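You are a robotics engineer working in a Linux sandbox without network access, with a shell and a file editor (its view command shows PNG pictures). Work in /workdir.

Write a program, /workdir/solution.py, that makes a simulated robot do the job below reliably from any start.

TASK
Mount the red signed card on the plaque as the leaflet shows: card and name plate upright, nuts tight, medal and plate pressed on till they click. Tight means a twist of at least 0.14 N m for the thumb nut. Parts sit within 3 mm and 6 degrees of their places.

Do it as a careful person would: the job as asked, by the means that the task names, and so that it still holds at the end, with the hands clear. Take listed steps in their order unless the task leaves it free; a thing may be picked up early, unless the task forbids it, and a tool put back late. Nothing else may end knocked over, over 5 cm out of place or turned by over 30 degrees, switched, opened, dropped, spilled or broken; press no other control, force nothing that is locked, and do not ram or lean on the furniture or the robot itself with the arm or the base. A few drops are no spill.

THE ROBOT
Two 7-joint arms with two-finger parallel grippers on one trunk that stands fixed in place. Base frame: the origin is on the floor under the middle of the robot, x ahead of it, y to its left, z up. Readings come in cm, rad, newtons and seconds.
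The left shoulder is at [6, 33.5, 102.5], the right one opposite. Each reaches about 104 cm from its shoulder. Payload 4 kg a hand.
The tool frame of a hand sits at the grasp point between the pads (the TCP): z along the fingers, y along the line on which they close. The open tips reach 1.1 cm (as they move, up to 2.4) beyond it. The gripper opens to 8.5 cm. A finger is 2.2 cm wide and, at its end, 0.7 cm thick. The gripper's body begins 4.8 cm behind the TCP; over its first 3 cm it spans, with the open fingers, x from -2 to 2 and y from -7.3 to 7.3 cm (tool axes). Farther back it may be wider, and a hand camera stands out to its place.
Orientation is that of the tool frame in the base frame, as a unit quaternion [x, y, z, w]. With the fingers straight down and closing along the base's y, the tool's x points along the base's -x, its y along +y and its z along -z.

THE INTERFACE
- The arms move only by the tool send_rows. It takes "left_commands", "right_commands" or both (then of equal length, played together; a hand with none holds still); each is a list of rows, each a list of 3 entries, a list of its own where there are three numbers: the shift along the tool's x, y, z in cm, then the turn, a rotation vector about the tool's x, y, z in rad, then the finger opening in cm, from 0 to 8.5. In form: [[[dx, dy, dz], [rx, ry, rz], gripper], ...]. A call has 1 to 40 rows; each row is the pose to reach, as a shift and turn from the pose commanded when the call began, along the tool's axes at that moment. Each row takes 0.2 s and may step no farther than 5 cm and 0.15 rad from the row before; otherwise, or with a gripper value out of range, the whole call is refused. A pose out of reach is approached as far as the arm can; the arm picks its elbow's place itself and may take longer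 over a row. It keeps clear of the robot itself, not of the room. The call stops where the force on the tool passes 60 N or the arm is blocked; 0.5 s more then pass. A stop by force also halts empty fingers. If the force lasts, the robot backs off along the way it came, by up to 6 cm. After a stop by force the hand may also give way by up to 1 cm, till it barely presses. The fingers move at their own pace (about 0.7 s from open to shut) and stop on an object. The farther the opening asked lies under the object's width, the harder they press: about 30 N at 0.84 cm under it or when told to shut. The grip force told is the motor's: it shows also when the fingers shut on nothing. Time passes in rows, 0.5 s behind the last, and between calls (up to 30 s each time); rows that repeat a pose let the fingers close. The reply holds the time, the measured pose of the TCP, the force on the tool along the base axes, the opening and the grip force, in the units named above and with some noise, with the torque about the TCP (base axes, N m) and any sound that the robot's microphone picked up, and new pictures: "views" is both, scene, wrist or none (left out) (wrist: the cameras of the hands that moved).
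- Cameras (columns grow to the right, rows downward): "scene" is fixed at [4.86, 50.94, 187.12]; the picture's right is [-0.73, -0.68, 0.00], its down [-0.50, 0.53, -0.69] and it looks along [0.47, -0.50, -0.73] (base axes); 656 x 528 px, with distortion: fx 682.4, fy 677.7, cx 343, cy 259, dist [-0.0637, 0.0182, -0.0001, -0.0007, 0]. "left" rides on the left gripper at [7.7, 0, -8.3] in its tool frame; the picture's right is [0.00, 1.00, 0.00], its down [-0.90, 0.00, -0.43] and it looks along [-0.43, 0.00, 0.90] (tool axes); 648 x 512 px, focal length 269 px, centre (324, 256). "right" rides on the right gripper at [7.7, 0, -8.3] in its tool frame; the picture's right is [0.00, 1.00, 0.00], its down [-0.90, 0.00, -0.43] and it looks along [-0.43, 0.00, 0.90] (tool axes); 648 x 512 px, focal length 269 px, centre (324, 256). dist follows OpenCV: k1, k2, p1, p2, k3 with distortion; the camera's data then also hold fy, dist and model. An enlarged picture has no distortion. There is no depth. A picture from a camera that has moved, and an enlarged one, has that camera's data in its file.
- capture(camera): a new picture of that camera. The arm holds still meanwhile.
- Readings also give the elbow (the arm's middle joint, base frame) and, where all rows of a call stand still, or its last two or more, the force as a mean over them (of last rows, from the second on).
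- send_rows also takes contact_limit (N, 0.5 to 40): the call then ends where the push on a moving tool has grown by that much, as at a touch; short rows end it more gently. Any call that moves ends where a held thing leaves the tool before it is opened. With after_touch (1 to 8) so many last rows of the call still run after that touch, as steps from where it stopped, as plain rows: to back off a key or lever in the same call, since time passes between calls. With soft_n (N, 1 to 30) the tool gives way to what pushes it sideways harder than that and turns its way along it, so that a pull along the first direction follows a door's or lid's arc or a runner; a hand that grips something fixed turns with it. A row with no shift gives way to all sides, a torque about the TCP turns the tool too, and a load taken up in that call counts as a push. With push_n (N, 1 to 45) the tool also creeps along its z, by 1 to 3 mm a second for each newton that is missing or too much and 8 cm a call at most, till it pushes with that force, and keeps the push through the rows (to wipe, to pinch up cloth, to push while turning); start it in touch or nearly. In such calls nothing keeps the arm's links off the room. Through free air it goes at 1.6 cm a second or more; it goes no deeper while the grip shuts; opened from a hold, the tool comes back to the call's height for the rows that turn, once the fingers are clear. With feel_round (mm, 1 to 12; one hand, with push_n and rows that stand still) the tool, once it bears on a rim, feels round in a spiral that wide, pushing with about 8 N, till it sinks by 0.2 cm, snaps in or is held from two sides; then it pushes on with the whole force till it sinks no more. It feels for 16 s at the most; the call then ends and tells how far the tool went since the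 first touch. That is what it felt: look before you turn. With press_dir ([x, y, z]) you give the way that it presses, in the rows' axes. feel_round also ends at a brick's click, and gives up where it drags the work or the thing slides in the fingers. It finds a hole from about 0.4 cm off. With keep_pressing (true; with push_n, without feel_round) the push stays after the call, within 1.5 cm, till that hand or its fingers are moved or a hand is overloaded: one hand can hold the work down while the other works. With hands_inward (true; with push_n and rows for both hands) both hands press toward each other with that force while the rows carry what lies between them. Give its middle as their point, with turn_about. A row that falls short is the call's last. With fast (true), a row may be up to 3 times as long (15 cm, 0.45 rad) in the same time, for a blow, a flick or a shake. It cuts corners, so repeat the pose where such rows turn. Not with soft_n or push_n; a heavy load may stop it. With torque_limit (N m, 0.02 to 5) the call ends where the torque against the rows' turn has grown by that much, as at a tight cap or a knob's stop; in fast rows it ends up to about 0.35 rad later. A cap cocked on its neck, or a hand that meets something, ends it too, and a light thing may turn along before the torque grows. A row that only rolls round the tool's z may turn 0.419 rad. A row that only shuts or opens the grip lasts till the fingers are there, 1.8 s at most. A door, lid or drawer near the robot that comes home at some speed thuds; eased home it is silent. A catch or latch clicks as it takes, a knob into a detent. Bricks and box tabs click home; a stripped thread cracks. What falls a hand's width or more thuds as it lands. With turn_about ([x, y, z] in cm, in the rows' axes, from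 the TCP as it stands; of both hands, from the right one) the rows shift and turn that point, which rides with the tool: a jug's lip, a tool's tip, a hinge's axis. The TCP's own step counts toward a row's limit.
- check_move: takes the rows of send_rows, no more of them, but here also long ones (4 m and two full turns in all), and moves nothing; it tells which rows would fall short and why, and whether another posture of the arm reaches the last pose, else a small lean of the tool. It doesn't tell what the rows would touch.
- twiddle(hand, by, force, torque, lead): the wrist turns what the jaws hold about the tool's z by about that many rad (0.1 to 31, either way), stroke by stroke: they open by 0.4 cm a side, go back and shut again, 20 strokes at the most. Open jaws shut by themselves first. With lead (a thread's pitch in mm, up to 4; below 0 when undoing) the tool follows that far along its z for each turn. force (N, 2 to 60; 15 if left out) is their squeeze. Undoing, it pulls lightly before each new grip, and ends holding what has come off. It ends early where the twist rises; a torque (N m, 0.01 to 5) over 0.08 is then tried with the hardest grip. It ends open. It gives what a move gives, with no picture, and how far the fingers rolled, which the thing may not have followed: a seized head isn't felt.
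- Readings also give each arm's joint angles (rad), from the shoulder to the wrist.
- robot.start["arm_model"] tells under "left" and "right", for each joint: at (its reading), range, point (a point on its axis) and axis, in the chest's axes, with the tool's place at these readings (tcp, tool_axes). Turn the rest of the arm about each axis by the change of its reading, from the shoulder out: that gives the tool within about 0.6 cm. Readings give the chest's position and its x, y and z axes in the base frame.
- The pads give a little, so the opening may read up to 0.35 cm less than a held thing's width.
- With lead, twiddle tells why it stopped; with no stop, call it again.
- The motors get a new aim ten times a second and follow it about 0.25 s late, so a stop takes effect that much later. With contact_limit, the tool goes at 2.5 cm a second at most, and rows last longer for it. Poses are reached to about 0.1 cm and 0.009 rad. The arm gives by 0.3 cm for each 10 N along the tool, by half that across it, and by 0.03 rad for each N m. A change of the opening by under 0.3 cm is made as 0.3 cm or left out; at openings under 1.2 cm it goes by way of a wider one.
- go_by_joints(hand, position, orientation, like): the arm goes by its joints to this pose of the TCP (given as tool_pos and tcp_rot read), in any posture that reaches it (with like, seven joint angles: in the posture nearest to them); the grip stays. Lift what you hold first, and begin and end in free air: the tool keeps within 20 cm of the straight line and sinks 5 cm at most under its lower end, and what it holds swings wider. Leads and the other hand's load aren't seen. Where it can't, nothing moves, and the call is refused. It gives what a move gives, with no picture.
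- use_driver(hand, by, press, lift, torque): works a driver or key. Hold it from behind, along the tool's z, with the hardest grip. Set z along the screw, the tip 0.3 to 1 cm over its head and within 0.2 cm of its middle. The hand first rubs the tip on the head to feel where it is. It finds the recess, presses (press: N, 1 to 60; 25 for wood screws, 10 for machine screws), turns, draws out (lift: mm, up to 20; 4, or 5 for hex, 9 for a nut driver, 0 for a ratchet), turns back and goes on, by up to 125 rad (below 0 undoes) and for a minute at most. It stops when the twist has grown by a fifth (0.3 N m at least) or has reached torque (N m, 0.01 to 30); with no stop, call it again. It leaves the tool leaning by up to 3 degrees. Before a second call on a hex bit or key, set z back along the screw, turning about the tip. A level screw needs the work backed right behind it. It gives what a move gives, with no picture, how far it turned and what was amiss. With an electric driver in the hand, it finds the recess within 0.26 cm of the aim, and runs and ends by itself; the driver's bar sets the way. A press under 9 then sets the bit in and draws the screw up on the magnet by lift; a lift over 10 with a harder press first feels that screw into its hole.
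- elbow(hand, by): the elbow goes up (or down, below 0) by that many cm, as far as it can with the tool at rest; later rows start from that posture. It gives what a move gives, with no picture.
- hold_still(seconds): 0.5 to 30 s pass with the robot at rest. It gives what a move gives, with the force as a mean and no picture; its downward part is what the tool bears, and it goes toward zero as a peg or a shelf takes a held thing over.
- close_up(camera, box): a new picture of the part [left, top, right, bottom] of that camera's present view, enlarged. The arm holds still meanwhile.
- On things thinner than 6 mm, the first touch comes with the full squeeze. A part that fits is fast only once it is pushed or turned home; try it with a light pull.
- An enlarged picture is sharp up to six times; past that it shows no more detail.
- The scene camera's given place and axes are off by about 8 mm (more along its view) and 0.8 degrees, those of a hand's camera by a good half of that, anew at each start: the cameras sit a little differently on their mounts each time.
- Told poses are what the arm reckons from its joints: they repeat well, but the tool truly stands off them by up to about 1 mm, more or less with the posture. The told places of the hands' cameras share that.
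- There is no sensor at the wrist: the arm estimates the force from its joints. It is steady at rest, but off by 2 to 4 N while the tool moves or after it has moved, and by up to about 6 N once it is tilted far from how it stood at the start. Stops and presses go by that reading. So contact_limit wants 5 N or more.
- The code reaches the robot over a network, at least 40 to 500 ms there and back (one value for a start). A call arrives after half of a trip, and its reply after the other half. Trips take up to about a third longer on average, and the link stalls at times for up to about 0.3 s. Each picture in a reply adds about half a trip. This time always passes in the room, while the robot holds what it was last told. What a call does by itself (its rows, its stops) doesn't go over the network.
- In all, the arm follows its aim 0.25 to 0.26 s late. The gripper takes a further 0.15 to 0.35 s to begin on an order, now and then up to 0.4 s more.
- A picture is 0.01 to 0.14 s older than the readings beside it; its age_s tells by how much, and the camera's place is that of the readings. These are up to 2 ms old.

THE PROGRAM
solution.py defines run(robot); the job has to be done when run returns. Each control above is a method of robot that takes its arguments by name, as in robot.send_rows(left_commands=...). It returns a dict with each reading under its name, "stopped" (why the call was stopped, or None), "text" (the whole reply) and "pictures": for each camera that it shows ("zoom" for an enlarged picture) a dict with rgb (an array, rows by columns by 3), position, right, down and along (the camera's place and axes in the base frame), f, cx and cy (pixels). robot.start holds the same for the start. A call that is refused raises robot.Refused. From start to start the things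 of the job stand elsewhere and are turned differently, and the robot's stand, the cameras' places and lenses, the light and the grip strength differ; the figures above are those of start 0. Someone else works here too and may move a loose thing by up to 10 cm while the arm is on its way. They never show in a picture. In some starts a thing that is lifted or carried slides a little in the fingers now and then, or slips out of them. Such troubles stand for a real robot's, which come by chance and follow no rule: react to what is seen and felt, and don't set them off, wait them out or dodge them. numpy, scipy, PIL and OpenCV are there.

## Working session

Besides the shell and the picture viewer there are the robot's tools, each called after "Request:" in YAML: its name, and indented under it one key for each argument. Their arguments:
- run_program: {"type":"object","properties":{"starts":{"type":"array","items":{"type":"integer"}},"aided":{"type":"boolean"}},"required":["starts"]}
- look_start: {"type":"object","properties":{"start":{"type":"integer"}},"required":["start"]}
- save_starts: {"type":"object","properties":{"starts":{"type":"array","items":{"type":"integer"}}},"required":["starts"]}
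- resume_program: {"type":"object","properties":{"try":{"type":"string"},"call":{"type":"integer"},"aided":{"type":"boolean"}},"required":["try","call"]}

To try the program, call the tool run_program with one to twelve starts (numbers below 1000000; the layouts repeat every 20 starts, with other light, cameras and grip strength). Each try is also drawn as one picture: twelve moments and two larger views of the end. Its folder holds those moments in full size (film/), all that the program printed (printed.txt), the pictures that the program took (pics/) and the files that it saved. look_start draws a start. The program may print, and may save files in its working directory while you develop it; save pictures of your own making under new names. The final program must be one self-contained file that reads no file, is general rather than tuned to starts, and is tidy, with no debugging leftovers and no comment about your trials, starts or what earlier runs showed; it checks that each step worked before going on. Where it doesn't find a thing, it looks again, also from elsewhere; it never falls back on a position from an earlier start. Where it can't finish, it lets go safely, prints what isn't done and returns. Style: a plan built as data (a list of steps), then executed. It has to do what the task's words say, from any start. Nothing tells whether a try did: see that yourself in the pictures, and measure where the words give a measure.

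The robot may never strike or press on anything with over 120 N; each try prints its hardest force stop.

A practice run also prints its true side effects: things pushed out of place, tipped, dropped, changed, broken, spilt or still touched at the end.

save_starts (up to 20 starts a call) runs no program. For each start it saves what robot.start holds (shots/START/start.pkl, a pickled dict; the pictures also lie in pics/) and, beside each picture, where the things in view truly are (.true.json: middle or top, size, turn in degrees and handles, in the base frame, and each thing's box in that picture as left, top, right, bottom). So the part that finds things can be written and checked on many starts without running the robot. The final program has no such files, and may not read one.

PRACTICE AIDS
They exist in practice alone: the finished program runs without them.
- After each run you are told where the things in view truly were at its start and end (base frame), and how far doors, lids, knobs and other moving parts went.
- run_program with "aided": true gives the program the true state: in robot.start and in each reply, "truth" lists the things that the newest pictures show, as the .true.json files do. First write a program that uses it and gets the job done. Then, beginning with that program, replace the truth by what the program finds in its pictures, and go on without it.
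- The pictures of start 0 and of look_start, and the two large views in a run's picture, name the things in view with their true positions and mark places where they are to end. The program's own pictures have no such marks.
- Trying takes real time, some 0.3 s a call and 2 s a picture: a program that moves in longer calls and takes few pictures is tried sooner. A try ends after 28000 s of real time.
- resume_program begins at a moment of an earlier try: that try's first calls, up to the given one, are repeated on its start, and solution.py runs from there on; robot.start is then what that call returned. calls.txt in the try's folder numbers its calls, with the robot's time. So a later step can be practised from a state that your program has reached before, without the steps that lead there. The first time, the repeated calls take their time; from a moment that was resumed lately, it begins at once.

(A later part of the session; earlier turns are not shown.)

```bash
cd /workdir && cat src/40_fit.py src/50_find.py src/60_bench.py
```

```text
# ---------------------------------------------------------------------------------------------
# Fitting a shape to the edges in pictures
# ---------------------------------------------------------------------------------------------

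def find_edges(shape, pose, view, reach, hidden_by=()):
    """Search across each visible edge of the shape, up to `reach` cm to either side.

    Gives the edge points (in the shape's frame), the directions searched, how far along them an
    edge was found, and how clear it is (0 to 1).
    """
    chosen, across, tones = shape.edges(apply(inverse(pose), view.eye))
    points = apply(pose, shape.points[chosen])
    across, along = across @ pose[:3, :3].T, shape.tangents[chosen] @ pose[:3, :3].T
    seen = view.shows(view.project(points + reach * across)) & view.shows(view.project(points - reach * across))
    for other, other_pose in hidden_by:
        local = inverse(other_pose)
        seen &= other.depth(apply(local, view.eye), apply(local, points)) > -0.1
    chosen, points, across, along, tones = (array[seen] for array in (chosen, points, across, along, tones))
    if not len(chosen):
        return np.zeros((0, 3)), np.zeros((0, 3)), np.zeros(0), np.zeros(0)

    pixel = np.linalg.norm(points - view.eye, axis=1).mean() / view.focal
    step = max(0.6 * pixel, reach / 24)
    offsets = np.arange(-int(reach / step) - 6, int(reach / step) + 7) * step
    profiles = 0
    for slide in (-0.3, 0.0, 0.3):
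        spots = (points + slide * shape.spacing * along)[:, None] + offsets[:, None] * across[:, None]
        profiles += cv2.remap(view.smooth, view.project(spots).astype(np.float32), None, cv2.INTER_LINEAR)
    slopes = gaussian_filter1d(profiles, 1.3, axis=1, order=1) / (profiles.mean((1, 2), keepdims=True) + 90)
    strength = np.linalg.norm(slopes, axis=2) * (slopes.sum(2) * tones[:, None] >= 0)
    before, here, after = strength[:, 3:-5], strength[:, 4:-4], strength[:, 5:-3]
    clarity = here / (here + 0.02) * (here >= before) * (here > after)
    best = np.arange(len(here)), np.argmax(clarity * np.exp(-0.4 * (offsets[4:-4] / reach) ** 2), axis=1)
    fraction = (after - before)[best] / np.maximum(2 * (2 * here - before - after)[best], 1e-9)
    return shape.points[chosen], across, offsets[4:-4][best[1]] + step * np.clip(fraction, -1, 1), clarity[best]


@dataclass
class Fit:
    """A fitted pose, and how well the pictures bear it out (0 to 1)."""
    pose: np.ndarray
    score: float


FREE = (1.0, 1.0, 1.0, 0.3, 0.3, 0.3)
LEVEL = (1.0, 1.0, 1.0, 0.0005, 0.0005, 0.3)
SLIDING = (1.0, 1.0, 0.002, 0.0005, 0.0005, 0.3)
HELD_FIRMLY = (0.05, 0.03, 0.02, 0.01, 0.05, 0.01)
HELD_LOOSELY = (0.5, 0.03, 0.5, 0.01, 0.3, 0.01)
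FIXED = (1e-4,) * 6
FINE = (0.15, 0.1, 0.06, 0.05, 0.05)


def fit(shape, pose, views, reaches, play=FREE, axes=None, hidden_by=()):
    """Move the pose onto the edges in the views, searching less and less far.

    `play` tells how freely it may shift along and turn about the given axes (the base frame's).
    """
    frame = placed(np.eye(4) if axes is None else axes, pose[:3, 3])
    held, change, score = inverse(frame) @ pose, np.zeros(6), 0.0
    stiffness = np.diag((0.05 / np.array(play)) ** 2)
    for reach in reaches:
        found = [find_edges(shape, pose, view, reach, hidden_by) for view in views]
        points, across, offsets, clarity = map(np.concatenate, zip(*found))
        if len(points) < 12:
            return Fit(pose, 0.0)
        across = across @ frame[:3, :3]
        levers = np.c_[across, np.cross(apply(pose, points) @ frame[:3, :3] - pose[:3, 3] @ frame[:3, :3], across)]
        step = np.zeros(6)
        for slack in (1.0, 0.6, 0.4, 0.3, 0.3):
            weights = clarity ** 2 / (1 + ((offsets - levers @ step) / (slack * reach)) ** 2) ** 2
            step = np.linalg.solve(levers.T * weights @ levers + stiffness,
                                   levers.T * weights @ offsets - stiffness @ change)
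        change += step
        pose = frame @ nudge(change) @ held
        score = np.mean(clarity * np.exp(-((offsets - levers @ step) / (0.6 * reach)) ** 2))
    return Fit(pose, score)


# ---------------------------------------------------------------------------------------------
# Finding things in pictures
# ---------------------------------------------------------------------------------------------

def ramp(values, none, full):
    return np.clip((values - none) / (full - none), 0, 1)


def look_of(image, valid, scale):
    """Per pixel: how much it has of each colour, and the doubled direction of its edges."""
    image = image.astype(np.float32) / 255
    hue, purity, light = cv2.split(cv2.cvtColor(cv2.GaussianBlur(image, (0, 0), 0.6), cv2.COLOR_RGB2HSV))
    hue = (hue + 60) % 360 - 60
    plain = ramp(purity, 0.32, 0.2)
    grey = image.mean(2)
    around = cv2.morphologyEx(grey, cv2.MORPH_OPEN, np.ones((2 * int(0.3 * scale) + 3,) * 2, np.uint8))
    layers = {
        "yellow": ramp(hue, 30, 50) * ramp(hue, 64, 56) * ramp(purity, 0.15, 0.35) * ramp(light, 0.2, 0.35),
        "wood": ramp(hue, 24, 29) * ramp(hue, 62, 52) * ramp(purity, 0.2, 0.3) * ramp(light, 0.12, 0.22),
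        "walnut": ramp(hue, 0, 8) * ramp(hue, 33, 28) * ramp(purity, 0.1, 0.25) * ramp(light, 0.62, 0.5),
        "red": ramp(abs(hue), 27, 19) * ramp(purity, 0.35, 0.55),
        "green": ramp(abs(hue - 130), 50, 35) * ramp(purity, 0.12, 0.3) * ramp(light, 0.08, 0.16),
        "blue": ramp(abs(hue - 215), 30, 20) * ramp(purity, 0.3, 0.5),
        "black": ramp(light, 0.38, 0.28) * ramp(purity, 0.55, 0.35),
        "grey": plain,
        "white": plain * ramp(light, 0.5, 0.7),
        "line": plain * ramp((grey - around) / (around + 0.15), 0.03, 0.15),
    }
    logs = np.log(image + 0.1)
    slopes = cv2.Sobel(logs, -1, 1, 0) + 1j * cv2.Sobel(logs, -1, 0, 1)
    edges = (slopes ** 2).sum(2) / ((abs(slopes) ** 2).sum(2) + 0.3)
    layers["cos"], layers["sin"] = edges.real, edges.imag
    valid = cv2.erode(valid.astype(np.uint8), np.ones((3, 3), np.uint8))
    return {name: (layer * valid).astype(np.float32) for name, layer in layers.items()}


@lru_cache(maxsize=None)
def stencils(kind, detail):
    """A scale (pixels to the cm), and for each heading of the thing the weights on each layer."""
    shape = kind.shape
    scale = np.clip(detail / shape.radius, 2.0, detail / 3.5)
    half = int((1.1 * shape.radius + 1.8) * scale)
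    chosen, across, _ = shape.edges(np.array([0.01, 0.01, 500.0]))
    level = abs(shape.tangents[chosen, 2]) < 0.5
    points, across = shape.points[chosen[level], :2], across[level, 0] + 1j * across[level, 1]
    span = 2 * np.pi / kind.alike
    count = max(1, round(span * shape.radius * scale / 2.5))
    result = []
    for angle in np.arange(count) * span / count:
        to_pixels = scale * turn(z=angle)[:2, :2].T
        columns, rows = np.round(points @ to_pixels + half).astype(int).T
        edges = np.zeros((2 * half + 1,) * 2, complex)
        np.add.at(edges, (rows, columns), (across * np.exp(1j * angle)) ** 2 / len(points))
        layers = {"cos": edges.real, "sin": edges.imag}
        for colour, outline, hole, weight in kind.paint:
            area = np.zeros(edges.shape)
            for polygon, value in ((outline, 1), (hole, 0)):
                if polygon is not None:
                    cv2.fillPoly(area, [np.round(16 * (polygon @ to_pixels + half)).astype(np.int32)], value, shift=4)
            layers[colour] = layers.get(colour, 0) + weight * area / area.sum()
        result.append((angle, {name: layer.astype(np.float32) for name, layer in layers.items()}))
    return scale, result


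def sweep(kind, view, middle, extent, count=1):
    """The likeliest level poses of a thing within `extent` (x, y) of a point, at its height."""
    scale, headings = stencils(kind, 36 if max(extent) < 8 or kind is cover else 20)
    plane, border = shift(*middle), len(headings[0][1]["cos"]) // 2
    size = tuple(2 * (int(length * scale) + border) + 1 for length in extent)
    fine = int(np.ceil(7 / scale))
    layers = look_of(*view.flatten(plane, (size[0] * fine, size[1] * fine), scale * fine), scale * fine)
    layers = {name: cv2.resize(layers[name], size, interpolation=cv2.INTER_AREA) for name in headings[0][1]}
    best = angles = None
    for angle, weights in headings:
        cues = {name: cv2.matchTemplate(layers[name], stencil, cv2.TM_CCORR) for name, stencil in weights.items()}
        cues["cos"] += cues.pop("sin")
        scores = np.prod([np.maximum(cue, 0) + 0.03 for cue in cues.values()], 0) ** (1 / len(cues))
        if best is None:
            best, angles = scores, np.full(scores.shape, angle)
        angles[scores > best] = angle
        best = np.maximum(best, scores)
    found = []
    for _ in range(count):
        row, column = np.unravel_index(best.argmax(), best.shape)
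        position = on_plane(plane, size, scale, [column + border, row + border])
        found.append(Fit(shift(*position) @ turn(z=angles[row, column]), float(best[row, column])))
        cv2.circle(best, (int(column), int(row)), int(1.3 * kind.shape.radius * scale), -9.0, -1)
    return found


def lettering(pose, views):
    """How much print the plate shows where the ends of its long upper line belong."""
    patches = [cv2.remap(view.smooth, view.project(apply(pose, points))[None].astype(np.float32), None,
                         cv2.INTER_LINEAR).sum(2) for view in views for points in LONG_LINE_ENDS]
    return sum(patch.std() / (patch.mean() + 30) for patch in patches)


def best_fits(shape, poses, views, reaches, count):
    return sorted((fit(shape, pose, views, reaches) for pose in poses), key=lambda found: -found.score)[:count]


def measure(kind, views, near, extent=3.0):
    """The pose of a thing that lies near a point in any of its ways, and how well its colours match."""
    shape, colour, poses = kind.shape, 0.0, []
    reach = np.clip(0.08 * shape.radius, 0.35, 0.6)
    for view in views:
        sighting = sweep(kind, view, near, (extent, extent))[0]
        colour = max(colour, sighting.score)
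        guesses = [sighting.pose @ turn(z=end) @ lie @ shift(z=kind.waist if kind is nut else 0.0)
                   for end in ((0.0,) if kind.alike > 1 else (0.0, np.pi)) for lie in (np.eye(4), *kind.lies)]
        for found in best_fits(shape, guesses, [view], (reach, 0.7 * reach, 0.4 * reach, 0.1), 3):
            sight = unit(found.pose[:3, 3] - view.eye)
            poses += [shift(*sight * depth) @ found.pose for depth in (-1.6, -0.8, 0.0, 0.8, 1.6)]
    poses = [found.pose @ turn(z=twist) for found in best_fits(shape, poses, views, (reach, 0.6 * reach, 0.12), 4)
             for twist in ((-0.17, 0.0, 0.17) if kind is nut else (0.0,))]
    best = best_fits(shape, poses, views, FINE, 1)[0]
    if kind is plate and lettering(best.pose @ turn(z=np.pi), views) > lettering(best.pose, views):
        best = fit(shape, best.pose @ turn(z=np.pi), views, FINE)
    return best, colour


def calibration(kind, views, near):
    """The change of the camera's mount that makes all views show the thing in one place."""
    poses = [sweep(kind, view, near, (2.5, 2.5))[0].pose for view in views]
    poses = [fit(kind.shape, pose, [view], (0.4, 0.3, 0.2, 0.12), LEVEL).pose for pose, view in zip(poses, views)]
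    for index, pose in enumerate(poses):
        poses[index] = pose @ turn(z=np.pi * round(wrap(heading(poses[0]) - heading(pose)) / np.pi))
    anchor, change = poses[0], np.zeros(12)
    for reach in (0.12, 0.08, 0.05):
        sights = []
        for pose, view in zip(poses, views):
            pose = fit(kind.shape, pose, [view], (reach, reach)).pose
            points, across, offsets, clarity = find_edges(kind.shape, pose, view, reach)
            local = inverse(view.camera)
            normals = across @ local[:3, :3].T
            heights = np.sum(normals * apply(local @ pose, points), 1) + offsets
            sights.append((local, points, normals, heights, clarity / (1 + (2 * offsets / reach) ** 2)))

        def misses(x):
            pose, mount = anchor @ nudge(x[6:]), inverse(nudge(x[:6]))
            return np.concatenate([weights * (np.sum(normals * apply(mount @ local @ pose, points), 1) - heights)
                                   for local, points, normals, heights, weights in sights])

        change = least_squares(misses, change, loss="soft_l1", f_scale=0.01, x_scale=[1, 1, 1, 0.05, 0.05, 0.05] * 2).x
        pose, correction = anchor @ nudge(change[6:]), nudge(change[:6])
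        poses = [view.camera @ inverse(view.camera @ correction) @ pose for view in views]
    return correction, min(fit(kind.shape, pose, [view], (0.08,), FIXED).score for pose, view in zip(poses, views))


# ---------------------------------------------------------------------------------------------
# What is on the table, and how the hands get about in it
# ---------------------------------------------------------------------------------------------

@dataclass(eq=False)
class Thing:
    """A thing where it was last seen.

    seen_by, views: the arm that measured it there, and its pictures
    seat: once it is mounted, its pose on the plaque
    """
    kind: Kind
    pose: np.ndarray
    seen_by: Arm = None
    views: list = field(default_factory=list)
    seat: np.ndarray = None

    @property
    def middle(self):
        return apply(self.pose, [0, 0, self.kind.shape.low[2] / 2])

    def outline(self, margin):
        return apply(self.pose, self.kind.shape.box(margin))


class Bench:
    """The table's height, the things on it, and the bounds that the hands keep within."""

    def __init__(self):
        self.table, self.things = -np.inf, []
        self.back, self.right = np.inf, -np.inf

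    def all(self, kind):
        return [thing for thing in self.things if thing.kind is kind]

    @property
    def plaque(self):
        return self.all(plaque)[0]

    def on_plaque(self):
        """Shape and pose of each mounted part."""
        return [(thing.kind.shape, thing.pose) for thing in self.things if thing.seat is not None]

    def move_plaque(self, pose):
        self.plaque.pose = pose
        for thing in self.things:
            if thing.seat is not None:
                thing.pose = pose @ thing.seat

    def keep_off_walls(self, shoulder):
        """The light tent and the wall stand beyond the things: go no farther than the hand's size past them."""
        places = np.array([thing.pose[:3, 3] for thing in self.things])
        self.back, self.right = places[:, 0].max() + 12.0, min(places[:, 1].min(), shoulder[1] - 3.0) - 12.0

    def gaps(self, points, skip=()):
        """How far each point stays from the table, the bounds and the things."""
        gaps = np.min([points[:, 2] - self.table, self.back - points[:, 0], points[:, 1] - self.right], 0)
        for thing in self.things:
            if thing not in skip:
                shape, box = thing.kind.shape, thing.outline(2.5)
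                near = np.flatnonzero(points[:, 2] < box[:, 2].max())
                local = apply(inverse(thing.pose), points[near])
                inside = np.all((local > shape.low - 2.5) & (local < shape.high + 2.5), 1)
                if inside.any():
                    gaps[near[inside]] = np.minimum(gaps[near[inside]], shape.distance(local[inside]))
        return np.minimum(gaps, 2.5)

    def room(self, tool, opening, skip=(), load=None):
        """Room to spare around a hand and its load (points in the tool frame); below 0 it is too tight."""
        points, margins = hand_points(round(opening, 1))
        room = np.min(self.gaps(apply(tool, points), skip) - margins)
        return room if load is None else min(room, self.gaps(apply(tool, load), skip).min())

    def route(self, arm, goal, opening):
        """A clear path between two poses in free air: straight, or as low as may be over the things."""
        skip, load, points = (), None, hand_points(round(opening, 1))[0]
        if arm.holding:
            skip, load = (arm.holding,), apply(arm.held, arm.holding.kind.shape.box(0.0, 7))
            points = np.vstack([points, load])

        def raised(pose, height, back):
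            lift = self.table + height - apply(pose, points)[:, 2].min()
            return arm.within_reach(shift(-back, 0, max(lift, 0.0)) @ pose, 2.0)

        routes = [[goal]] + [[raised(arm.pose, height, 0), raised(arm.pose, height, back),
                              raised(goal, height, back), raised(goal, height, 0), goal]
                             for heights in ((4.5, 6.6), (10.0, 14.0), (28.0,))
                             for back in (0, 4, 8, 14) for height in heights]
        wanted = min(0.8, *(self.room(end, opening, skip, load) - 0.1 for end in (arm.pose, goal)))
        spare = min(1.0, *(arm.posture(end)[0] - 0.2 for end in (arm.pose, goal)))
        for stops in routes:
            legs = [(a, b) for a, b in zip([arm.pose] + stops, stops) if not np.allclose(a, b, atol=0.01)]
            probes = [pose for leg in legs for pose in arm.line(*leg, step=1.0)]
            if all(arm.posture(pose)[0] > spare and self.room(pose, opening, skip, load) > wanted for pose in probes):
                step = 3.0 if arm.holding else 4.5
                return [pose for a, b in legs for pose in arm.line(a, b, step) + [b]] or [goal]
        raise Setback("there is no clear way for the hand")

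    def vantage(self, arm, target, height, aside):
        """A tool pose in free air from which the camera looks down on a point."""
        outward = np.arctan2(*(target - arm.shoulder)[1::-1])
        tool = pointing_down(target, outward) @ turn(y=0.35)
        eye = apply(shift(*target) @ turn(z=outward), [0.0, aside, height])
        tool = arm.within_reach(placed(tool, eye - tool[:3, :3] @ arm.mount[:3, 3]))
        for _ in range(20):
            if self.room(tool, MAX_OPENING) > 1.0:
                break
            tool = arm.within_reach(shift(-0.4, 0.2, 0.5) @ tool)
        return tool


class Motion:
    """Takes the hands about in free air; one works over the table while the other waits aside."""

    def __init__(self, robot, bench):
        self.bench = bench
        self.arms = [Arm(robot, name) for name in ("left", "right")]

    def nearest(self, point):
        return min(self.arms, key=lambda arm: np.linalg.norm(point - arm.shoulder))

    @staticmethod
    def waiting_place(arm):
        return pointing_down(arm.shoulder + [21, 0, 17], 0.0)

    def get_ready(self):
        """Bring both hands in front of their shoulders, elbows up and wrists unwound."""
        for arm in self.arms:
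            home = self.waiting_place(arm)
            if abs(arm.position[1]) > abs(home[1, 3]) + 2.5:
                inside = [min(arm.position[0], 33.0), home[1, 3], max(arm.position[2], home[2, 3])]
                arm.move(arm.rolled_to(placed(arm.pose, inside), np.clip(arm.roll, -2.8, 2.8)))
            try:
                arm.unwind(home)
            except Setback:
                arm.move(home)
            if np.linalg.norm(arm.position - home[:3, 3]) > 1.0:
                raise Setback(f"the {arm.name} hand did not get to its waiting place")

    def park(self, arm):
        home = self.waiting_place(arm)
        if np.linalg.norm(arm.position - home[:3, 3]) > 1.0:
            self.travel(arm, home, arm.grip)

    def go(self, arm, goal, opening=MAX_OPENING):
        for other in self.arms:
            if other is not arm:
                self.park(other)
        self.travel(arm, goal, arm.grip if arm.holding else opening)

    def travel(self, arm, goal, opening):
        for _ in range(2):
            if not arm.follow(self.bench.route(arm, goal, opening), opening):
                raise Setback(f"the {arm.name} hand was stopped on its way")
            arm.raise_elbow()
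            if np.all(np.less(apart(arm.measured, goal), (0.6, 0.05))):
                return
            dbg('SHORT', arm.name, goal, arm.pose, arm.joints, arm.posture(goal))  #DBG
        raise Setback(f"the {arm.name} hand fell short of its goal")
```

```bash
cd /workdir && cat src/70_eyes.py src/80_grasps.py
```

```text
# ---------------------------------------------------------------------------------------------
# Looking
# ---------------------------------------------------------------------------------------------

# Places of a hand's camera for looking over the table, from its shoulder: ahead, inward, up.
STATIONS = (((32, 0, 38), (32, 22, 38)), ((40, -2, 36), (40, 15, 36), (25, 12, 36)))
# Poses for calibrating a camera: the wrist's roll, then the tool's shift (x, y) and turn (x, y).
CALIBRATION_POSES = ((-2.1, 0, 0, 0, 0), (0, 0, 0, 0, 0), (0, -3, 0, 0, 0.4),
                     (0, -3, -5, 0.3, 0.15), (0, -3, 5, -0.3, 0.15), (2.1, 0, 0, 0, 0))
LEAST_COLOUR = 0.24
NEAREST = 29.0       # the table begins no nearer to the robot than this


class Eyes:
    """Finds things with the hands' cameras and keeps the bench's record of them true."""

    def __init__(self, bench, motion):
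        self.bench, self.motion = bench, motion
        self.overview = []

    def look_over(self, stations):
        self.overview = []
        for arm in self.motion.arms:
            for ahead, inward, up in stations:
                eye = arm.shoulder + [ahead, -arm.side * inward, up]
                tool = pointing_down(eye, 0.0) @ turn(y=0.44)
                self.motion.go(arm, placed(tool, eye - tool[:3, :3] @ arm.mount[:3, 3]))
                self.overview.append(arm.look(eye + corners((-15, 34), (-26, 26), (-46,))))
        dpic('overview', self.overview)  #DBG

    def overviews(self):
        """The overview at hand, if any, and then new ones from other places."""
        new = STATIONS[::-1] if self.overview else STATIONS
        if self.overview:
            yield self.overview
        for stations in new:
            self.look_over(stations)
            yield self.overview

    def is_free(self, point, view, sought):
        """Whether what shows at a point is neither a drawing on the leaflet nor another known thing."""
        for thing in self.bench.things:
            if thing.kind is leaflet:
                local = apply(inverse(thing.pose), [view.eye, point])
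                if LEAFLET.depth(local[0], local[1:])[0] < 0:
                    return False
            elif thing is not sought and (thing.kind is sought.kind or thing.kind.shape.radius < 4):
                if np.linalg.norm((thing.middle - point)[:2]) < thing.kind.shape.radius + 0.4:
                    return False
        return True

    def sightings(self, sought, count):
        """Where the overview shows something like the thing sought, the likeliest place first."""
        kind, found, distinct = sought.kind, [], []
        for view in self.overview:
            middle = [view.eye[0] + 10, view.eye[1], self.bench.table + kind.height]
            found += [sighting for sighting in sweep(kind, view, middle, (26, 28), 3 * count)
                      if sighting.pose[0, 3] > NEAREST and self.is_free(sighting.pose[:3, 3], view, sought)]
        for sighting in sorted(found, key=lambda sighting: -sighting.score):
            if sighting.score > 0.15 and all(np.linalg.norm((sighting.pose - other.pose)[:3, 3]) > 2.0
                                             for other in distinct):
                distinct.append(sighting)
        return distinct[:count]

    def find_table(self):
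        """The plaque's rough pose, which gives the table's height."""
        for views in self.overviews():
            inner = sorted(views, key=lambda view: abs(view.eye[1]))[:2]
            guess = max((sweep(plaque, view, view.eye + [10, 0, -drop], (26, 28))[0]
                         for view in inner for drop in range(32, 62, 4)), key=lambda sighting: sighting.score)
            found = fit(PLAQUE, guess.pose, views, (2.0, 1.5, 1.0, 0.8, 0.8), LEVEL)
            dbg('table', guess.score, guess.pose, found.score, found.pose)  #DBG
            if guess.score > 0.35 and found.score > plaque.sure:
                self.bench.table = found.pose[2, 3] - plaque.height
                self.bench.things = [Thing(plaque, found.pose)]
                return
        raise Setback("the plaque is not to be seen")

    def find_fixture(self, kind):
        """The leaflet or a rest: these are only to be kept clear of, so the overview will do."""
        self.bench.things = [thing for thing in self.bench.things if thing.kind is not kind]
        probe, lean = (leaflet_foot, turn(x=LEAFLET_SLOPE)) if kind is leaflet else (kind, np.eye(4))
        for views in self.overviews():
            fits = [(sighting.score, fit(kind.shape, sighting.pose @ lean, views, (1.2, 0.9, 0.6, 0.6), SLIDING))
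                    for sighting in self.sightings(Thing(probe, np.eye(4)), 4)]
            dbg('fixture', kind.name, *[_f(c) + '/' + _f(f.score) + _f(f.pose) for c, f in fits[:3]])  #DBG
            fits = [(colour * found.score ** 2, found.pose) for colour, found in fits if found.score > kind.sure]
            if fits:
                self.bench.things.append(Thing(kind, max(fits, key=lambda pair: pair[0])[1]))
                return
        raise Setback(f"the {kind.name} is not to be seen")

    def calibrate(self, arm):
        """Find how the camera truly sits on the hand, from views all round a flat thing with sharp edges."""
        for _ in self.overviews():
            targets = [(rank, np.linalg.norm(sighting.pose[:3, 3] - arm.shoulder), kind, sighting.pose[:3, 3])
                       for kind in (cover, card)
                       for rank, sighting in enumerate(self.sightings(Thing(kind, np.eye(4)), 2))]
            for _, distance, kind, point in sorted(targets, key=lambda target: target[:2]):
                if distance > 75:
                    continue
                above, views = arm.within_reach(pointing_down(point + 12 * UP, 0.0), 5.0), []
                for roll, x, y, about_x, about_y in CALIBRATION_POSES:
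                    tool = arm.rolled_to(above, roll) @ shift(x, y) @ turn(about_x, about_y)
                    self.motion.go(arm, arm.within_reach(tool))
                    views.append(arm.look(point + at_height(disc(kind.shape.radius + 2.5), 0)))
                correction, score = calibration(kind, views, point)
                dbg('calibrate', arm.name, kind.name, point, score, correction[:3, 3], np.degrees(rotvec(correction)))  #DBG
                if score > kind.sure and np.linalg.norm(correction[:3, 3]) < 2.5:
                    arm.mount = arm.mount @ correction
                    return
                dpic('calfail', views)  #DBG
        raise Setback(f"the {arm.name} camera could not be calibrated")

    def close_views(self, arm, kind, point):
        """Two enlarged views down on a point, one from either side."""
        radius, views = kind.shape.radius, []
        height = 16.0 + 0.65 * radius
        tools = [self.bench.vantage(arm, point, height, side * 0.28 * height) for side in (-1, 1)]
        for tool in sorted(tools, key=lambda tool: np.linalg.norm(tool[:3, 3] - arm.position)):
            self.motion.go(arm, tool)
            views.append(arm.look(point + at_height(disc(radius + 2.0), 0)))
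        return views

    def inspect(self, thing, point, arm=None):
        """Look closely at a place; if the thing lies there, take down its pose."""
        kind, arm = thing.kind, arm or self.motion.nearest(point)
        views = self.close_views(arm, kind, point)
        found, colour = measure(kind, views, point)
        seen = Thing(kind, found.pose)
        above = apply(found.pose, kind.shape.hull)[:, 2].min() - self.bench.table
        dbg('inspect', arm.name, kind.name, point, '->', found.pose, 'fit', found.score, 'colour', colour, 'above', above)  #DBG
        dpic('inspect ' + kind.name, views, (kind.name, found.pose))  #DBG
        if (found.score < kind.sure or colour < LEAST_COLOUR or not -1.5 < above < 5.5
                or any(other is not thing and np.linalg.norm(other.middle - seen.middle) < 1.2
                       for other in self.bench.all(kind))):
            return False
        thing.pose, thing.seen_by, thing.views = found.pose, arm, views
        return True

    def search(self, thing):
        """Look all over the table for a thing, and then closely at each place that may be it."""
        for _ in self.overviews():
            for sighting in self.sightings(thing, 4):
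                dbg('sighting', thing.kind.name, sighting.score, sighting.pose)  #DBG
                if self.inspect(thing, sighting.pose[:3, 3]):
                    return thing
        raise Setback(f"the {thing.kind.name} is not to be seen")

    def locate(self, thing, arm=None):
        """Measure a thing afresh; search for it if it is no longer where it was."""
        if not self.inspect(thing, thing.middle + 0.4 * UP, arm):
            self.overview = []
            self.search(thing)

    def locate_plaque(self, arm):
        """Measure the plaque with this arm's camera; what is mounted on it goes along."""
        board = self.bench.plaque
        for _ in range(3):
            views = self.close_views(arm, plaque, board.pose[:3, 3])
            found = fit(PLAQUE, board.pose, views, (0.3, 0.2, *FINE), LEVEL, hidden_by=self.bench.on_plaque())
            dbg('plaque', arm.name, found.pose, found.score)  #DBG
            if board.views and found.score > plaque.sure:
                self.bench.move_plaque(found.pose)
                board.seen_by, board.views = arm, views
                return
            self.locate(board, arm)
            self.bench.move_plaque(board.pose)
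        raise Setback("the plaque could not be measured")

    def confirm(self, arm, thing, play=FREE, hidden_by=()):
        """One more look at a thing, from where the hand is: refine its pose, or tell that it has moved."""
        shape, view = thing.kind.shape, arm.look(thing.outline(0.6))
        found = fit(shape, thing.pose, thing.views + [view], FINE, play, hidden_by=hidden_by)
        score = fit(shape, found.pose, [view], (0.1, 0.08), FIXED, hidden_by=hidden_by).score
        dbg('confirm', thing.kind.name, (found.pose - thing.pose)[:3, 3], np.degrees(rotvec(inverse(thing.pose) @ found.pose)), 'joint', found.score, 'own', score)  #DBG
        dpic('confirm ' + thing.kind.name, thing.views + [view], (thing.kind.name, found.pose))  #DBG
        if score < 0.7 * thing.kind.sure:
            thing.seen_by = None
            raise Setback(f"the {thing.kind.name} is not where it was")
        return found.pose

    def check_hold(self, arm):
        """Measure how the thing sits between the fingers."""
        kind = arm.holding.kind
        view = arm.look(apply(arm.pose @ arm.held, kind.shape.box(0.7)))
        if not arm.grips():
            raise Setback(f"the {kind.name} has slipped out of the fingers")
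        tool, pad = view.tool, shift(z=tip_reach(arm.opening) - 0.3)
        firm = fit(kind.shape, tool @ arm.held, [view], FINE, HELD_FIRMLY, tool)
        slides = [tool @ pad @ shift(x, 0, z) @ turn(y=angle) @ inverse(pad) @ arm.held
                  for x, z, angle in product((-0.5, 0, 0.5), (0, 0.4), (-0.2, 0, 0.2))]
        loose = max((fit(kind.shape, pose, [view], (0.35, 0.25, *FINE), HELD_LOOSELY, tool) for pose in slides),
                    key=lambda found: found.score)
        found = firm if firm.score > 0.88 * loose.score else loose
        dbg('hold', kind.name, *[_f(f.score) + _f((inverse(tool) @ f.pose - arm.held)[:3, 3]) + _f(np.degrees(rotvec(inverse(tool) @ f.pose @ inverse(arm.held)))) for f in (firm, loose)])  #DBG
        dpic('hold ' + kind.name, [view], (kind.name, found.pose))  #DBG
        if found.score < 0.7 * kind.sure:
            raise Setback(f"the {kind.name} cannot be made out in the fingers")
        arm.held = inverse(tool) @ found.pose


# ---------------------------------------------------------------------------------------------
# Choosing how to take a thing, and where to lay it down if it cannot go on at once
# ---------------------------------------------------------------------------------------------

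SLACK = 0.9          # how much wider than a thing the fingers come and go
APPROACH = 2.4       # the last stretch to a thing, along the fingers
DROP = 0.16          # from how high over its seat a part may be let go
STEEPEST = 1.2       # how far the hand may lean


@dataclass(eq=False)
class Transfer:
    """One way to take a thing (`held` is its pose in the tool frame) and the pose to bring it to."""
    arm: Arm
    held: np.ndarray
    width: float
    goal: np.ndarray = None
    final: bool = False


@lru_cache(maxsize=None)
def holds(kind):
    """Every way the pads can hold a thing: how poor each is, the thing's pose in the tool frame, its width."""
    pitches = np.arange(-24, 24) if kind is nut else np.arange(-5, 6)
    result = []
    for (angle, width), end, pitch in product(kind.grips, (-np.pi / 2, np.pi / 2), pitches * np.pi / 24):
        for along, less in product((0.0, -0.6, 0.6) if pitch else (0.0,), (0.0, 0.1, 0.2, 0.4)):
            if kind.waist + kind.bite - less > 0.12:
                tool = (shift(z=-kind.waist) @ turn(z=angle + end) @ turn(x=np.pi) @ turn(y=pitch)
                        @ shift(along, 0, kind.bite - less - tip_reach(width)))
                result.append((0.3 * abs(along) + less / (kind.waist + kind.bite), inverse(tool), width))
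    return tuple(map(np.array, zip(*result)))


def cheapest_first(options, *surcharges):
    """Yield (cost, item) in the order of the cost plus the item's surcharges, worked out only as needed."""
    heap = [(cost, index, 0, item) for index, (cost, item) in enumerate(options)]
    heapq.heapify(heap)
    while heap:
        cost, index, paid, item = heapq.heappop(heap)
        if paid == len(surcharges):
            yield cost, item
        elif (extra := surcharges[paid](item)) < np.inf:
            heapq.heappush(heap, (cost + extra, index, paid + 1, item))


def lean(tool):
    """Angle between the fingers and straight down."""
    return np.arccos(np.clip(-tool[..., 2, 2], -1, 1))


def stretch(way, pose):
    """How awkward it is for the arm to hold a thing at this pose; infinite if out of reach."""
    tool = pose @ inverse(way.held)
    postures = [way.arm.posture(stop) for stop in (tool, tool @ shift(z=-1.0))]
    spare, bends, rolls = min(posture[0] for posture in postures), *np.abs(postures).T[1:]
    if spare < 0.1 or bends.min() < 0.35 or bends.max() > 2.0 or rolls.max() > WRIST_ROLL_LIMIT:
        return np.inf
    return (0.1 * max(0.0, 6.0 - spare) + 0.8 * max(0.0, 2.0 - spare) + 0.4 * max(0.0, rolls.max() - 2.0) + 0.01 * rolls.max()
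            + 0.003 * np.linalg.norm(tool[:3, 3] - way.arm.shoulder))


class Planner:
    """Weighs the ways of taking a thing by the arms' reach and the room around the hand."""

    def __init__(self, bench, arms):
        self.bench, self.arms = bench, arms

    def tightness(self, thing, way, pose):
        """How cramped the hand is when it holds the thing at this pose; infinite if it does not fit in."""
        tool, rooms = pose @ inverse(way.held), []
        for back, slack in ((0, 0), (0, SLACK), (0.3, SLACK), (1.2, SLACK), (APPROACH, SLACK)):
            rooms.append(self.bench.room(tool @ shift(z=-back), way.width + slack, (thing,)))
            if rooms[-1] < -0.02:
                return np.inf
        return 3.0 * max(0.0, 0.25 - min(rooms[2:]))

    def ways(self, kind, pose, squarely=False):
        """(cost, Transfer) for each hold that does not lean the hand too far with the thing at this pose."""
        costs, helds, widths = holds(kind)
        tools = pose[:3, :3] @ helds[:, :3, :3].transpose(0, 2, 1)
        fit_for_use = (lean(tools) < STEEPEST) & (abs(tools[:, 2, 1]) < 0.62)
        if squarely:
            fit_for_use &= lean(helds) < 0.01
        return [(cost, Transfer(arm, held, width)) for arm in self.arms for cost, held, width
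                in zip(*(values[fit_for_use] for values in (costs + 0.7 * lean(tools), helds, widths)))]

    def onto_seat(self, thing, pose, seat):
        """The best way to take a thing from a pose straight to its seat, as (cost, Transfer), or None."""
        kind = thing.kind
        goals = [seat @ turn(z=index * 2 * np.pi / kind.alike) for index in range(kind.alike)]
        options = [(cost + 1.5 * lean(way.held), (way, goal))
                   for cost, way in self.ways(kind, pose, kind is nut) for goal in goals]
        at_start = lru_cache(maxsize=None)(lambda way: self.tightness(thing, way, pose))
        for cost, (way, goal) in cheapest_first(options, lambda move: stretch(move[0], pose) + stretch(*move),
                                                lambda move: at_start(move[0]),
                                                lambda move: self.tightness(thing, move[0], shift(z=DROP) @ move[1])):
            return cost, replace(way, goal=goal, final=True)
        return None

    def lay_downs(self, thing, ways, sideways=False):
        """Ways to lay a thing on a free part of a rest, each with another pose for it to come to rest in."""
        shape, options, used = thing.kind.shape, [], set()
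        spots = [apply(rest.pose, [x, y, 0]) for rest in self.bench.all(frame_rest) + self.bench.all(card_rest)
                 for x, y in product((-6.5, -3, 0, 3, 6.5), (-6, -3.2))]
        places = [(0.01 * np.linalg.norm(spot - thing.middle), shift(*spot) @ turn(z=angle))
                  for spot, angle in product(spots, np.arange(12) * np.pi / 6)]
        tips = (np.pi / 2, -np.pi / 2) if sideways else (0.0, 0.25, -0.25) if thing.kind is nut else (0.0,)
        for (cost, way), tip in product(ways, tips):
            line = way.held[1, :3]
            lying = turn(x=tip) @ turn(z=-np.arctan2(line[1], line[0]))
            lying = shift(z=-apply(lying, shape.hull)[:, 2].min()) @ lying
            tool, (points, margins) = lying @ inverse(way.held), hand_points(round(way.width, 1))
            fall = max(0.0, np.max(margins - apply(tool, points)[:, 2]))
            if lean(tool) < STEEPEST and fall < 0.45:
                cost += lean(tool) + 2.0 * fall + (0.0 if sideways else abs(tip))
                options += [(cost + far, (way, place @ shift(z=fall) @ lying)) for far, place in places]

        def resting(goal):
            pose = placed(np.eye(4), goal[:3, 3]) if thing.kind is nut and not sideways else goal
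            return shift(z=spots[0][2] - apply(pose, shape.hull)[:, 2].min()) @ pose

        def key(goal):
            return (*np.round(resting(goal)[:2, 3] / 2), *np.round(resting(goal)[:2, 2 if sideways else 0], 1))

        def crowded(move):
            if key(move[1]) in used:
                return np.inf
            gaps = self.bench.gaps(apply(shift(z=0.6) @ move[1], shape.box(0.0, 5)), (thing,))
            return 0.0 if gaps.min() > 0.3 else np.inf

        for _, (way, goal) in cheapest_first(options, lambda move: stretch(*move), crowded,
                                             lambda move: self.tightness(thing, *move)):
            if key(goal) not in used:
                used.add(key(goal))
                yield replace(way, goal=goal), resting(goal)

    def picks(self, thing, pose):
        """For each arm and each slant of the thing between the fingers, the best way to take it."""
        groups = {}
        for cost, way in self.ways(thing.kind, pose):
            slant = (way.arm, way.width, *np.round(way.held[:3, 2], 2), round(way.held[0, 3], 1))
            groups.setdefault(slant, []).append((cost, way))
        return [best for group in groups.values() for best in islice(cheapest_first(
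            group, lambda way: stretch(way, pose), lambda way: self.tightness(thing, way, pose)), 1)]

    def by_way_of_a_rest(self, thing, pose, seat, sideways):
        """A first move that lays the thing where it can be taken better: face up, or a nut on its side."""
        for way, resting in islice(self.lay_downs(thing, self.picks(thing, pose), sideways), 12 if sideways else 60):
            if self.by_way_of_a_rest(thing, resting, seat, False) if sideways else self.onto_seat(thing, resting, seat):
                return way
        return None

    def next_transfer(self, thing, seat):
        if direct := self.onto_seat(thing, thing.pose, seat):
            return direct[1]
        for sideways in (False, True) if thing.kind is nut else (False,):
            if way := self.by_way_of_a_rest(thing, thing.pose, seat, sideways):
                return way
        raise Setback(f"there is no way to take the {thing.kind.name} as it lies")
```

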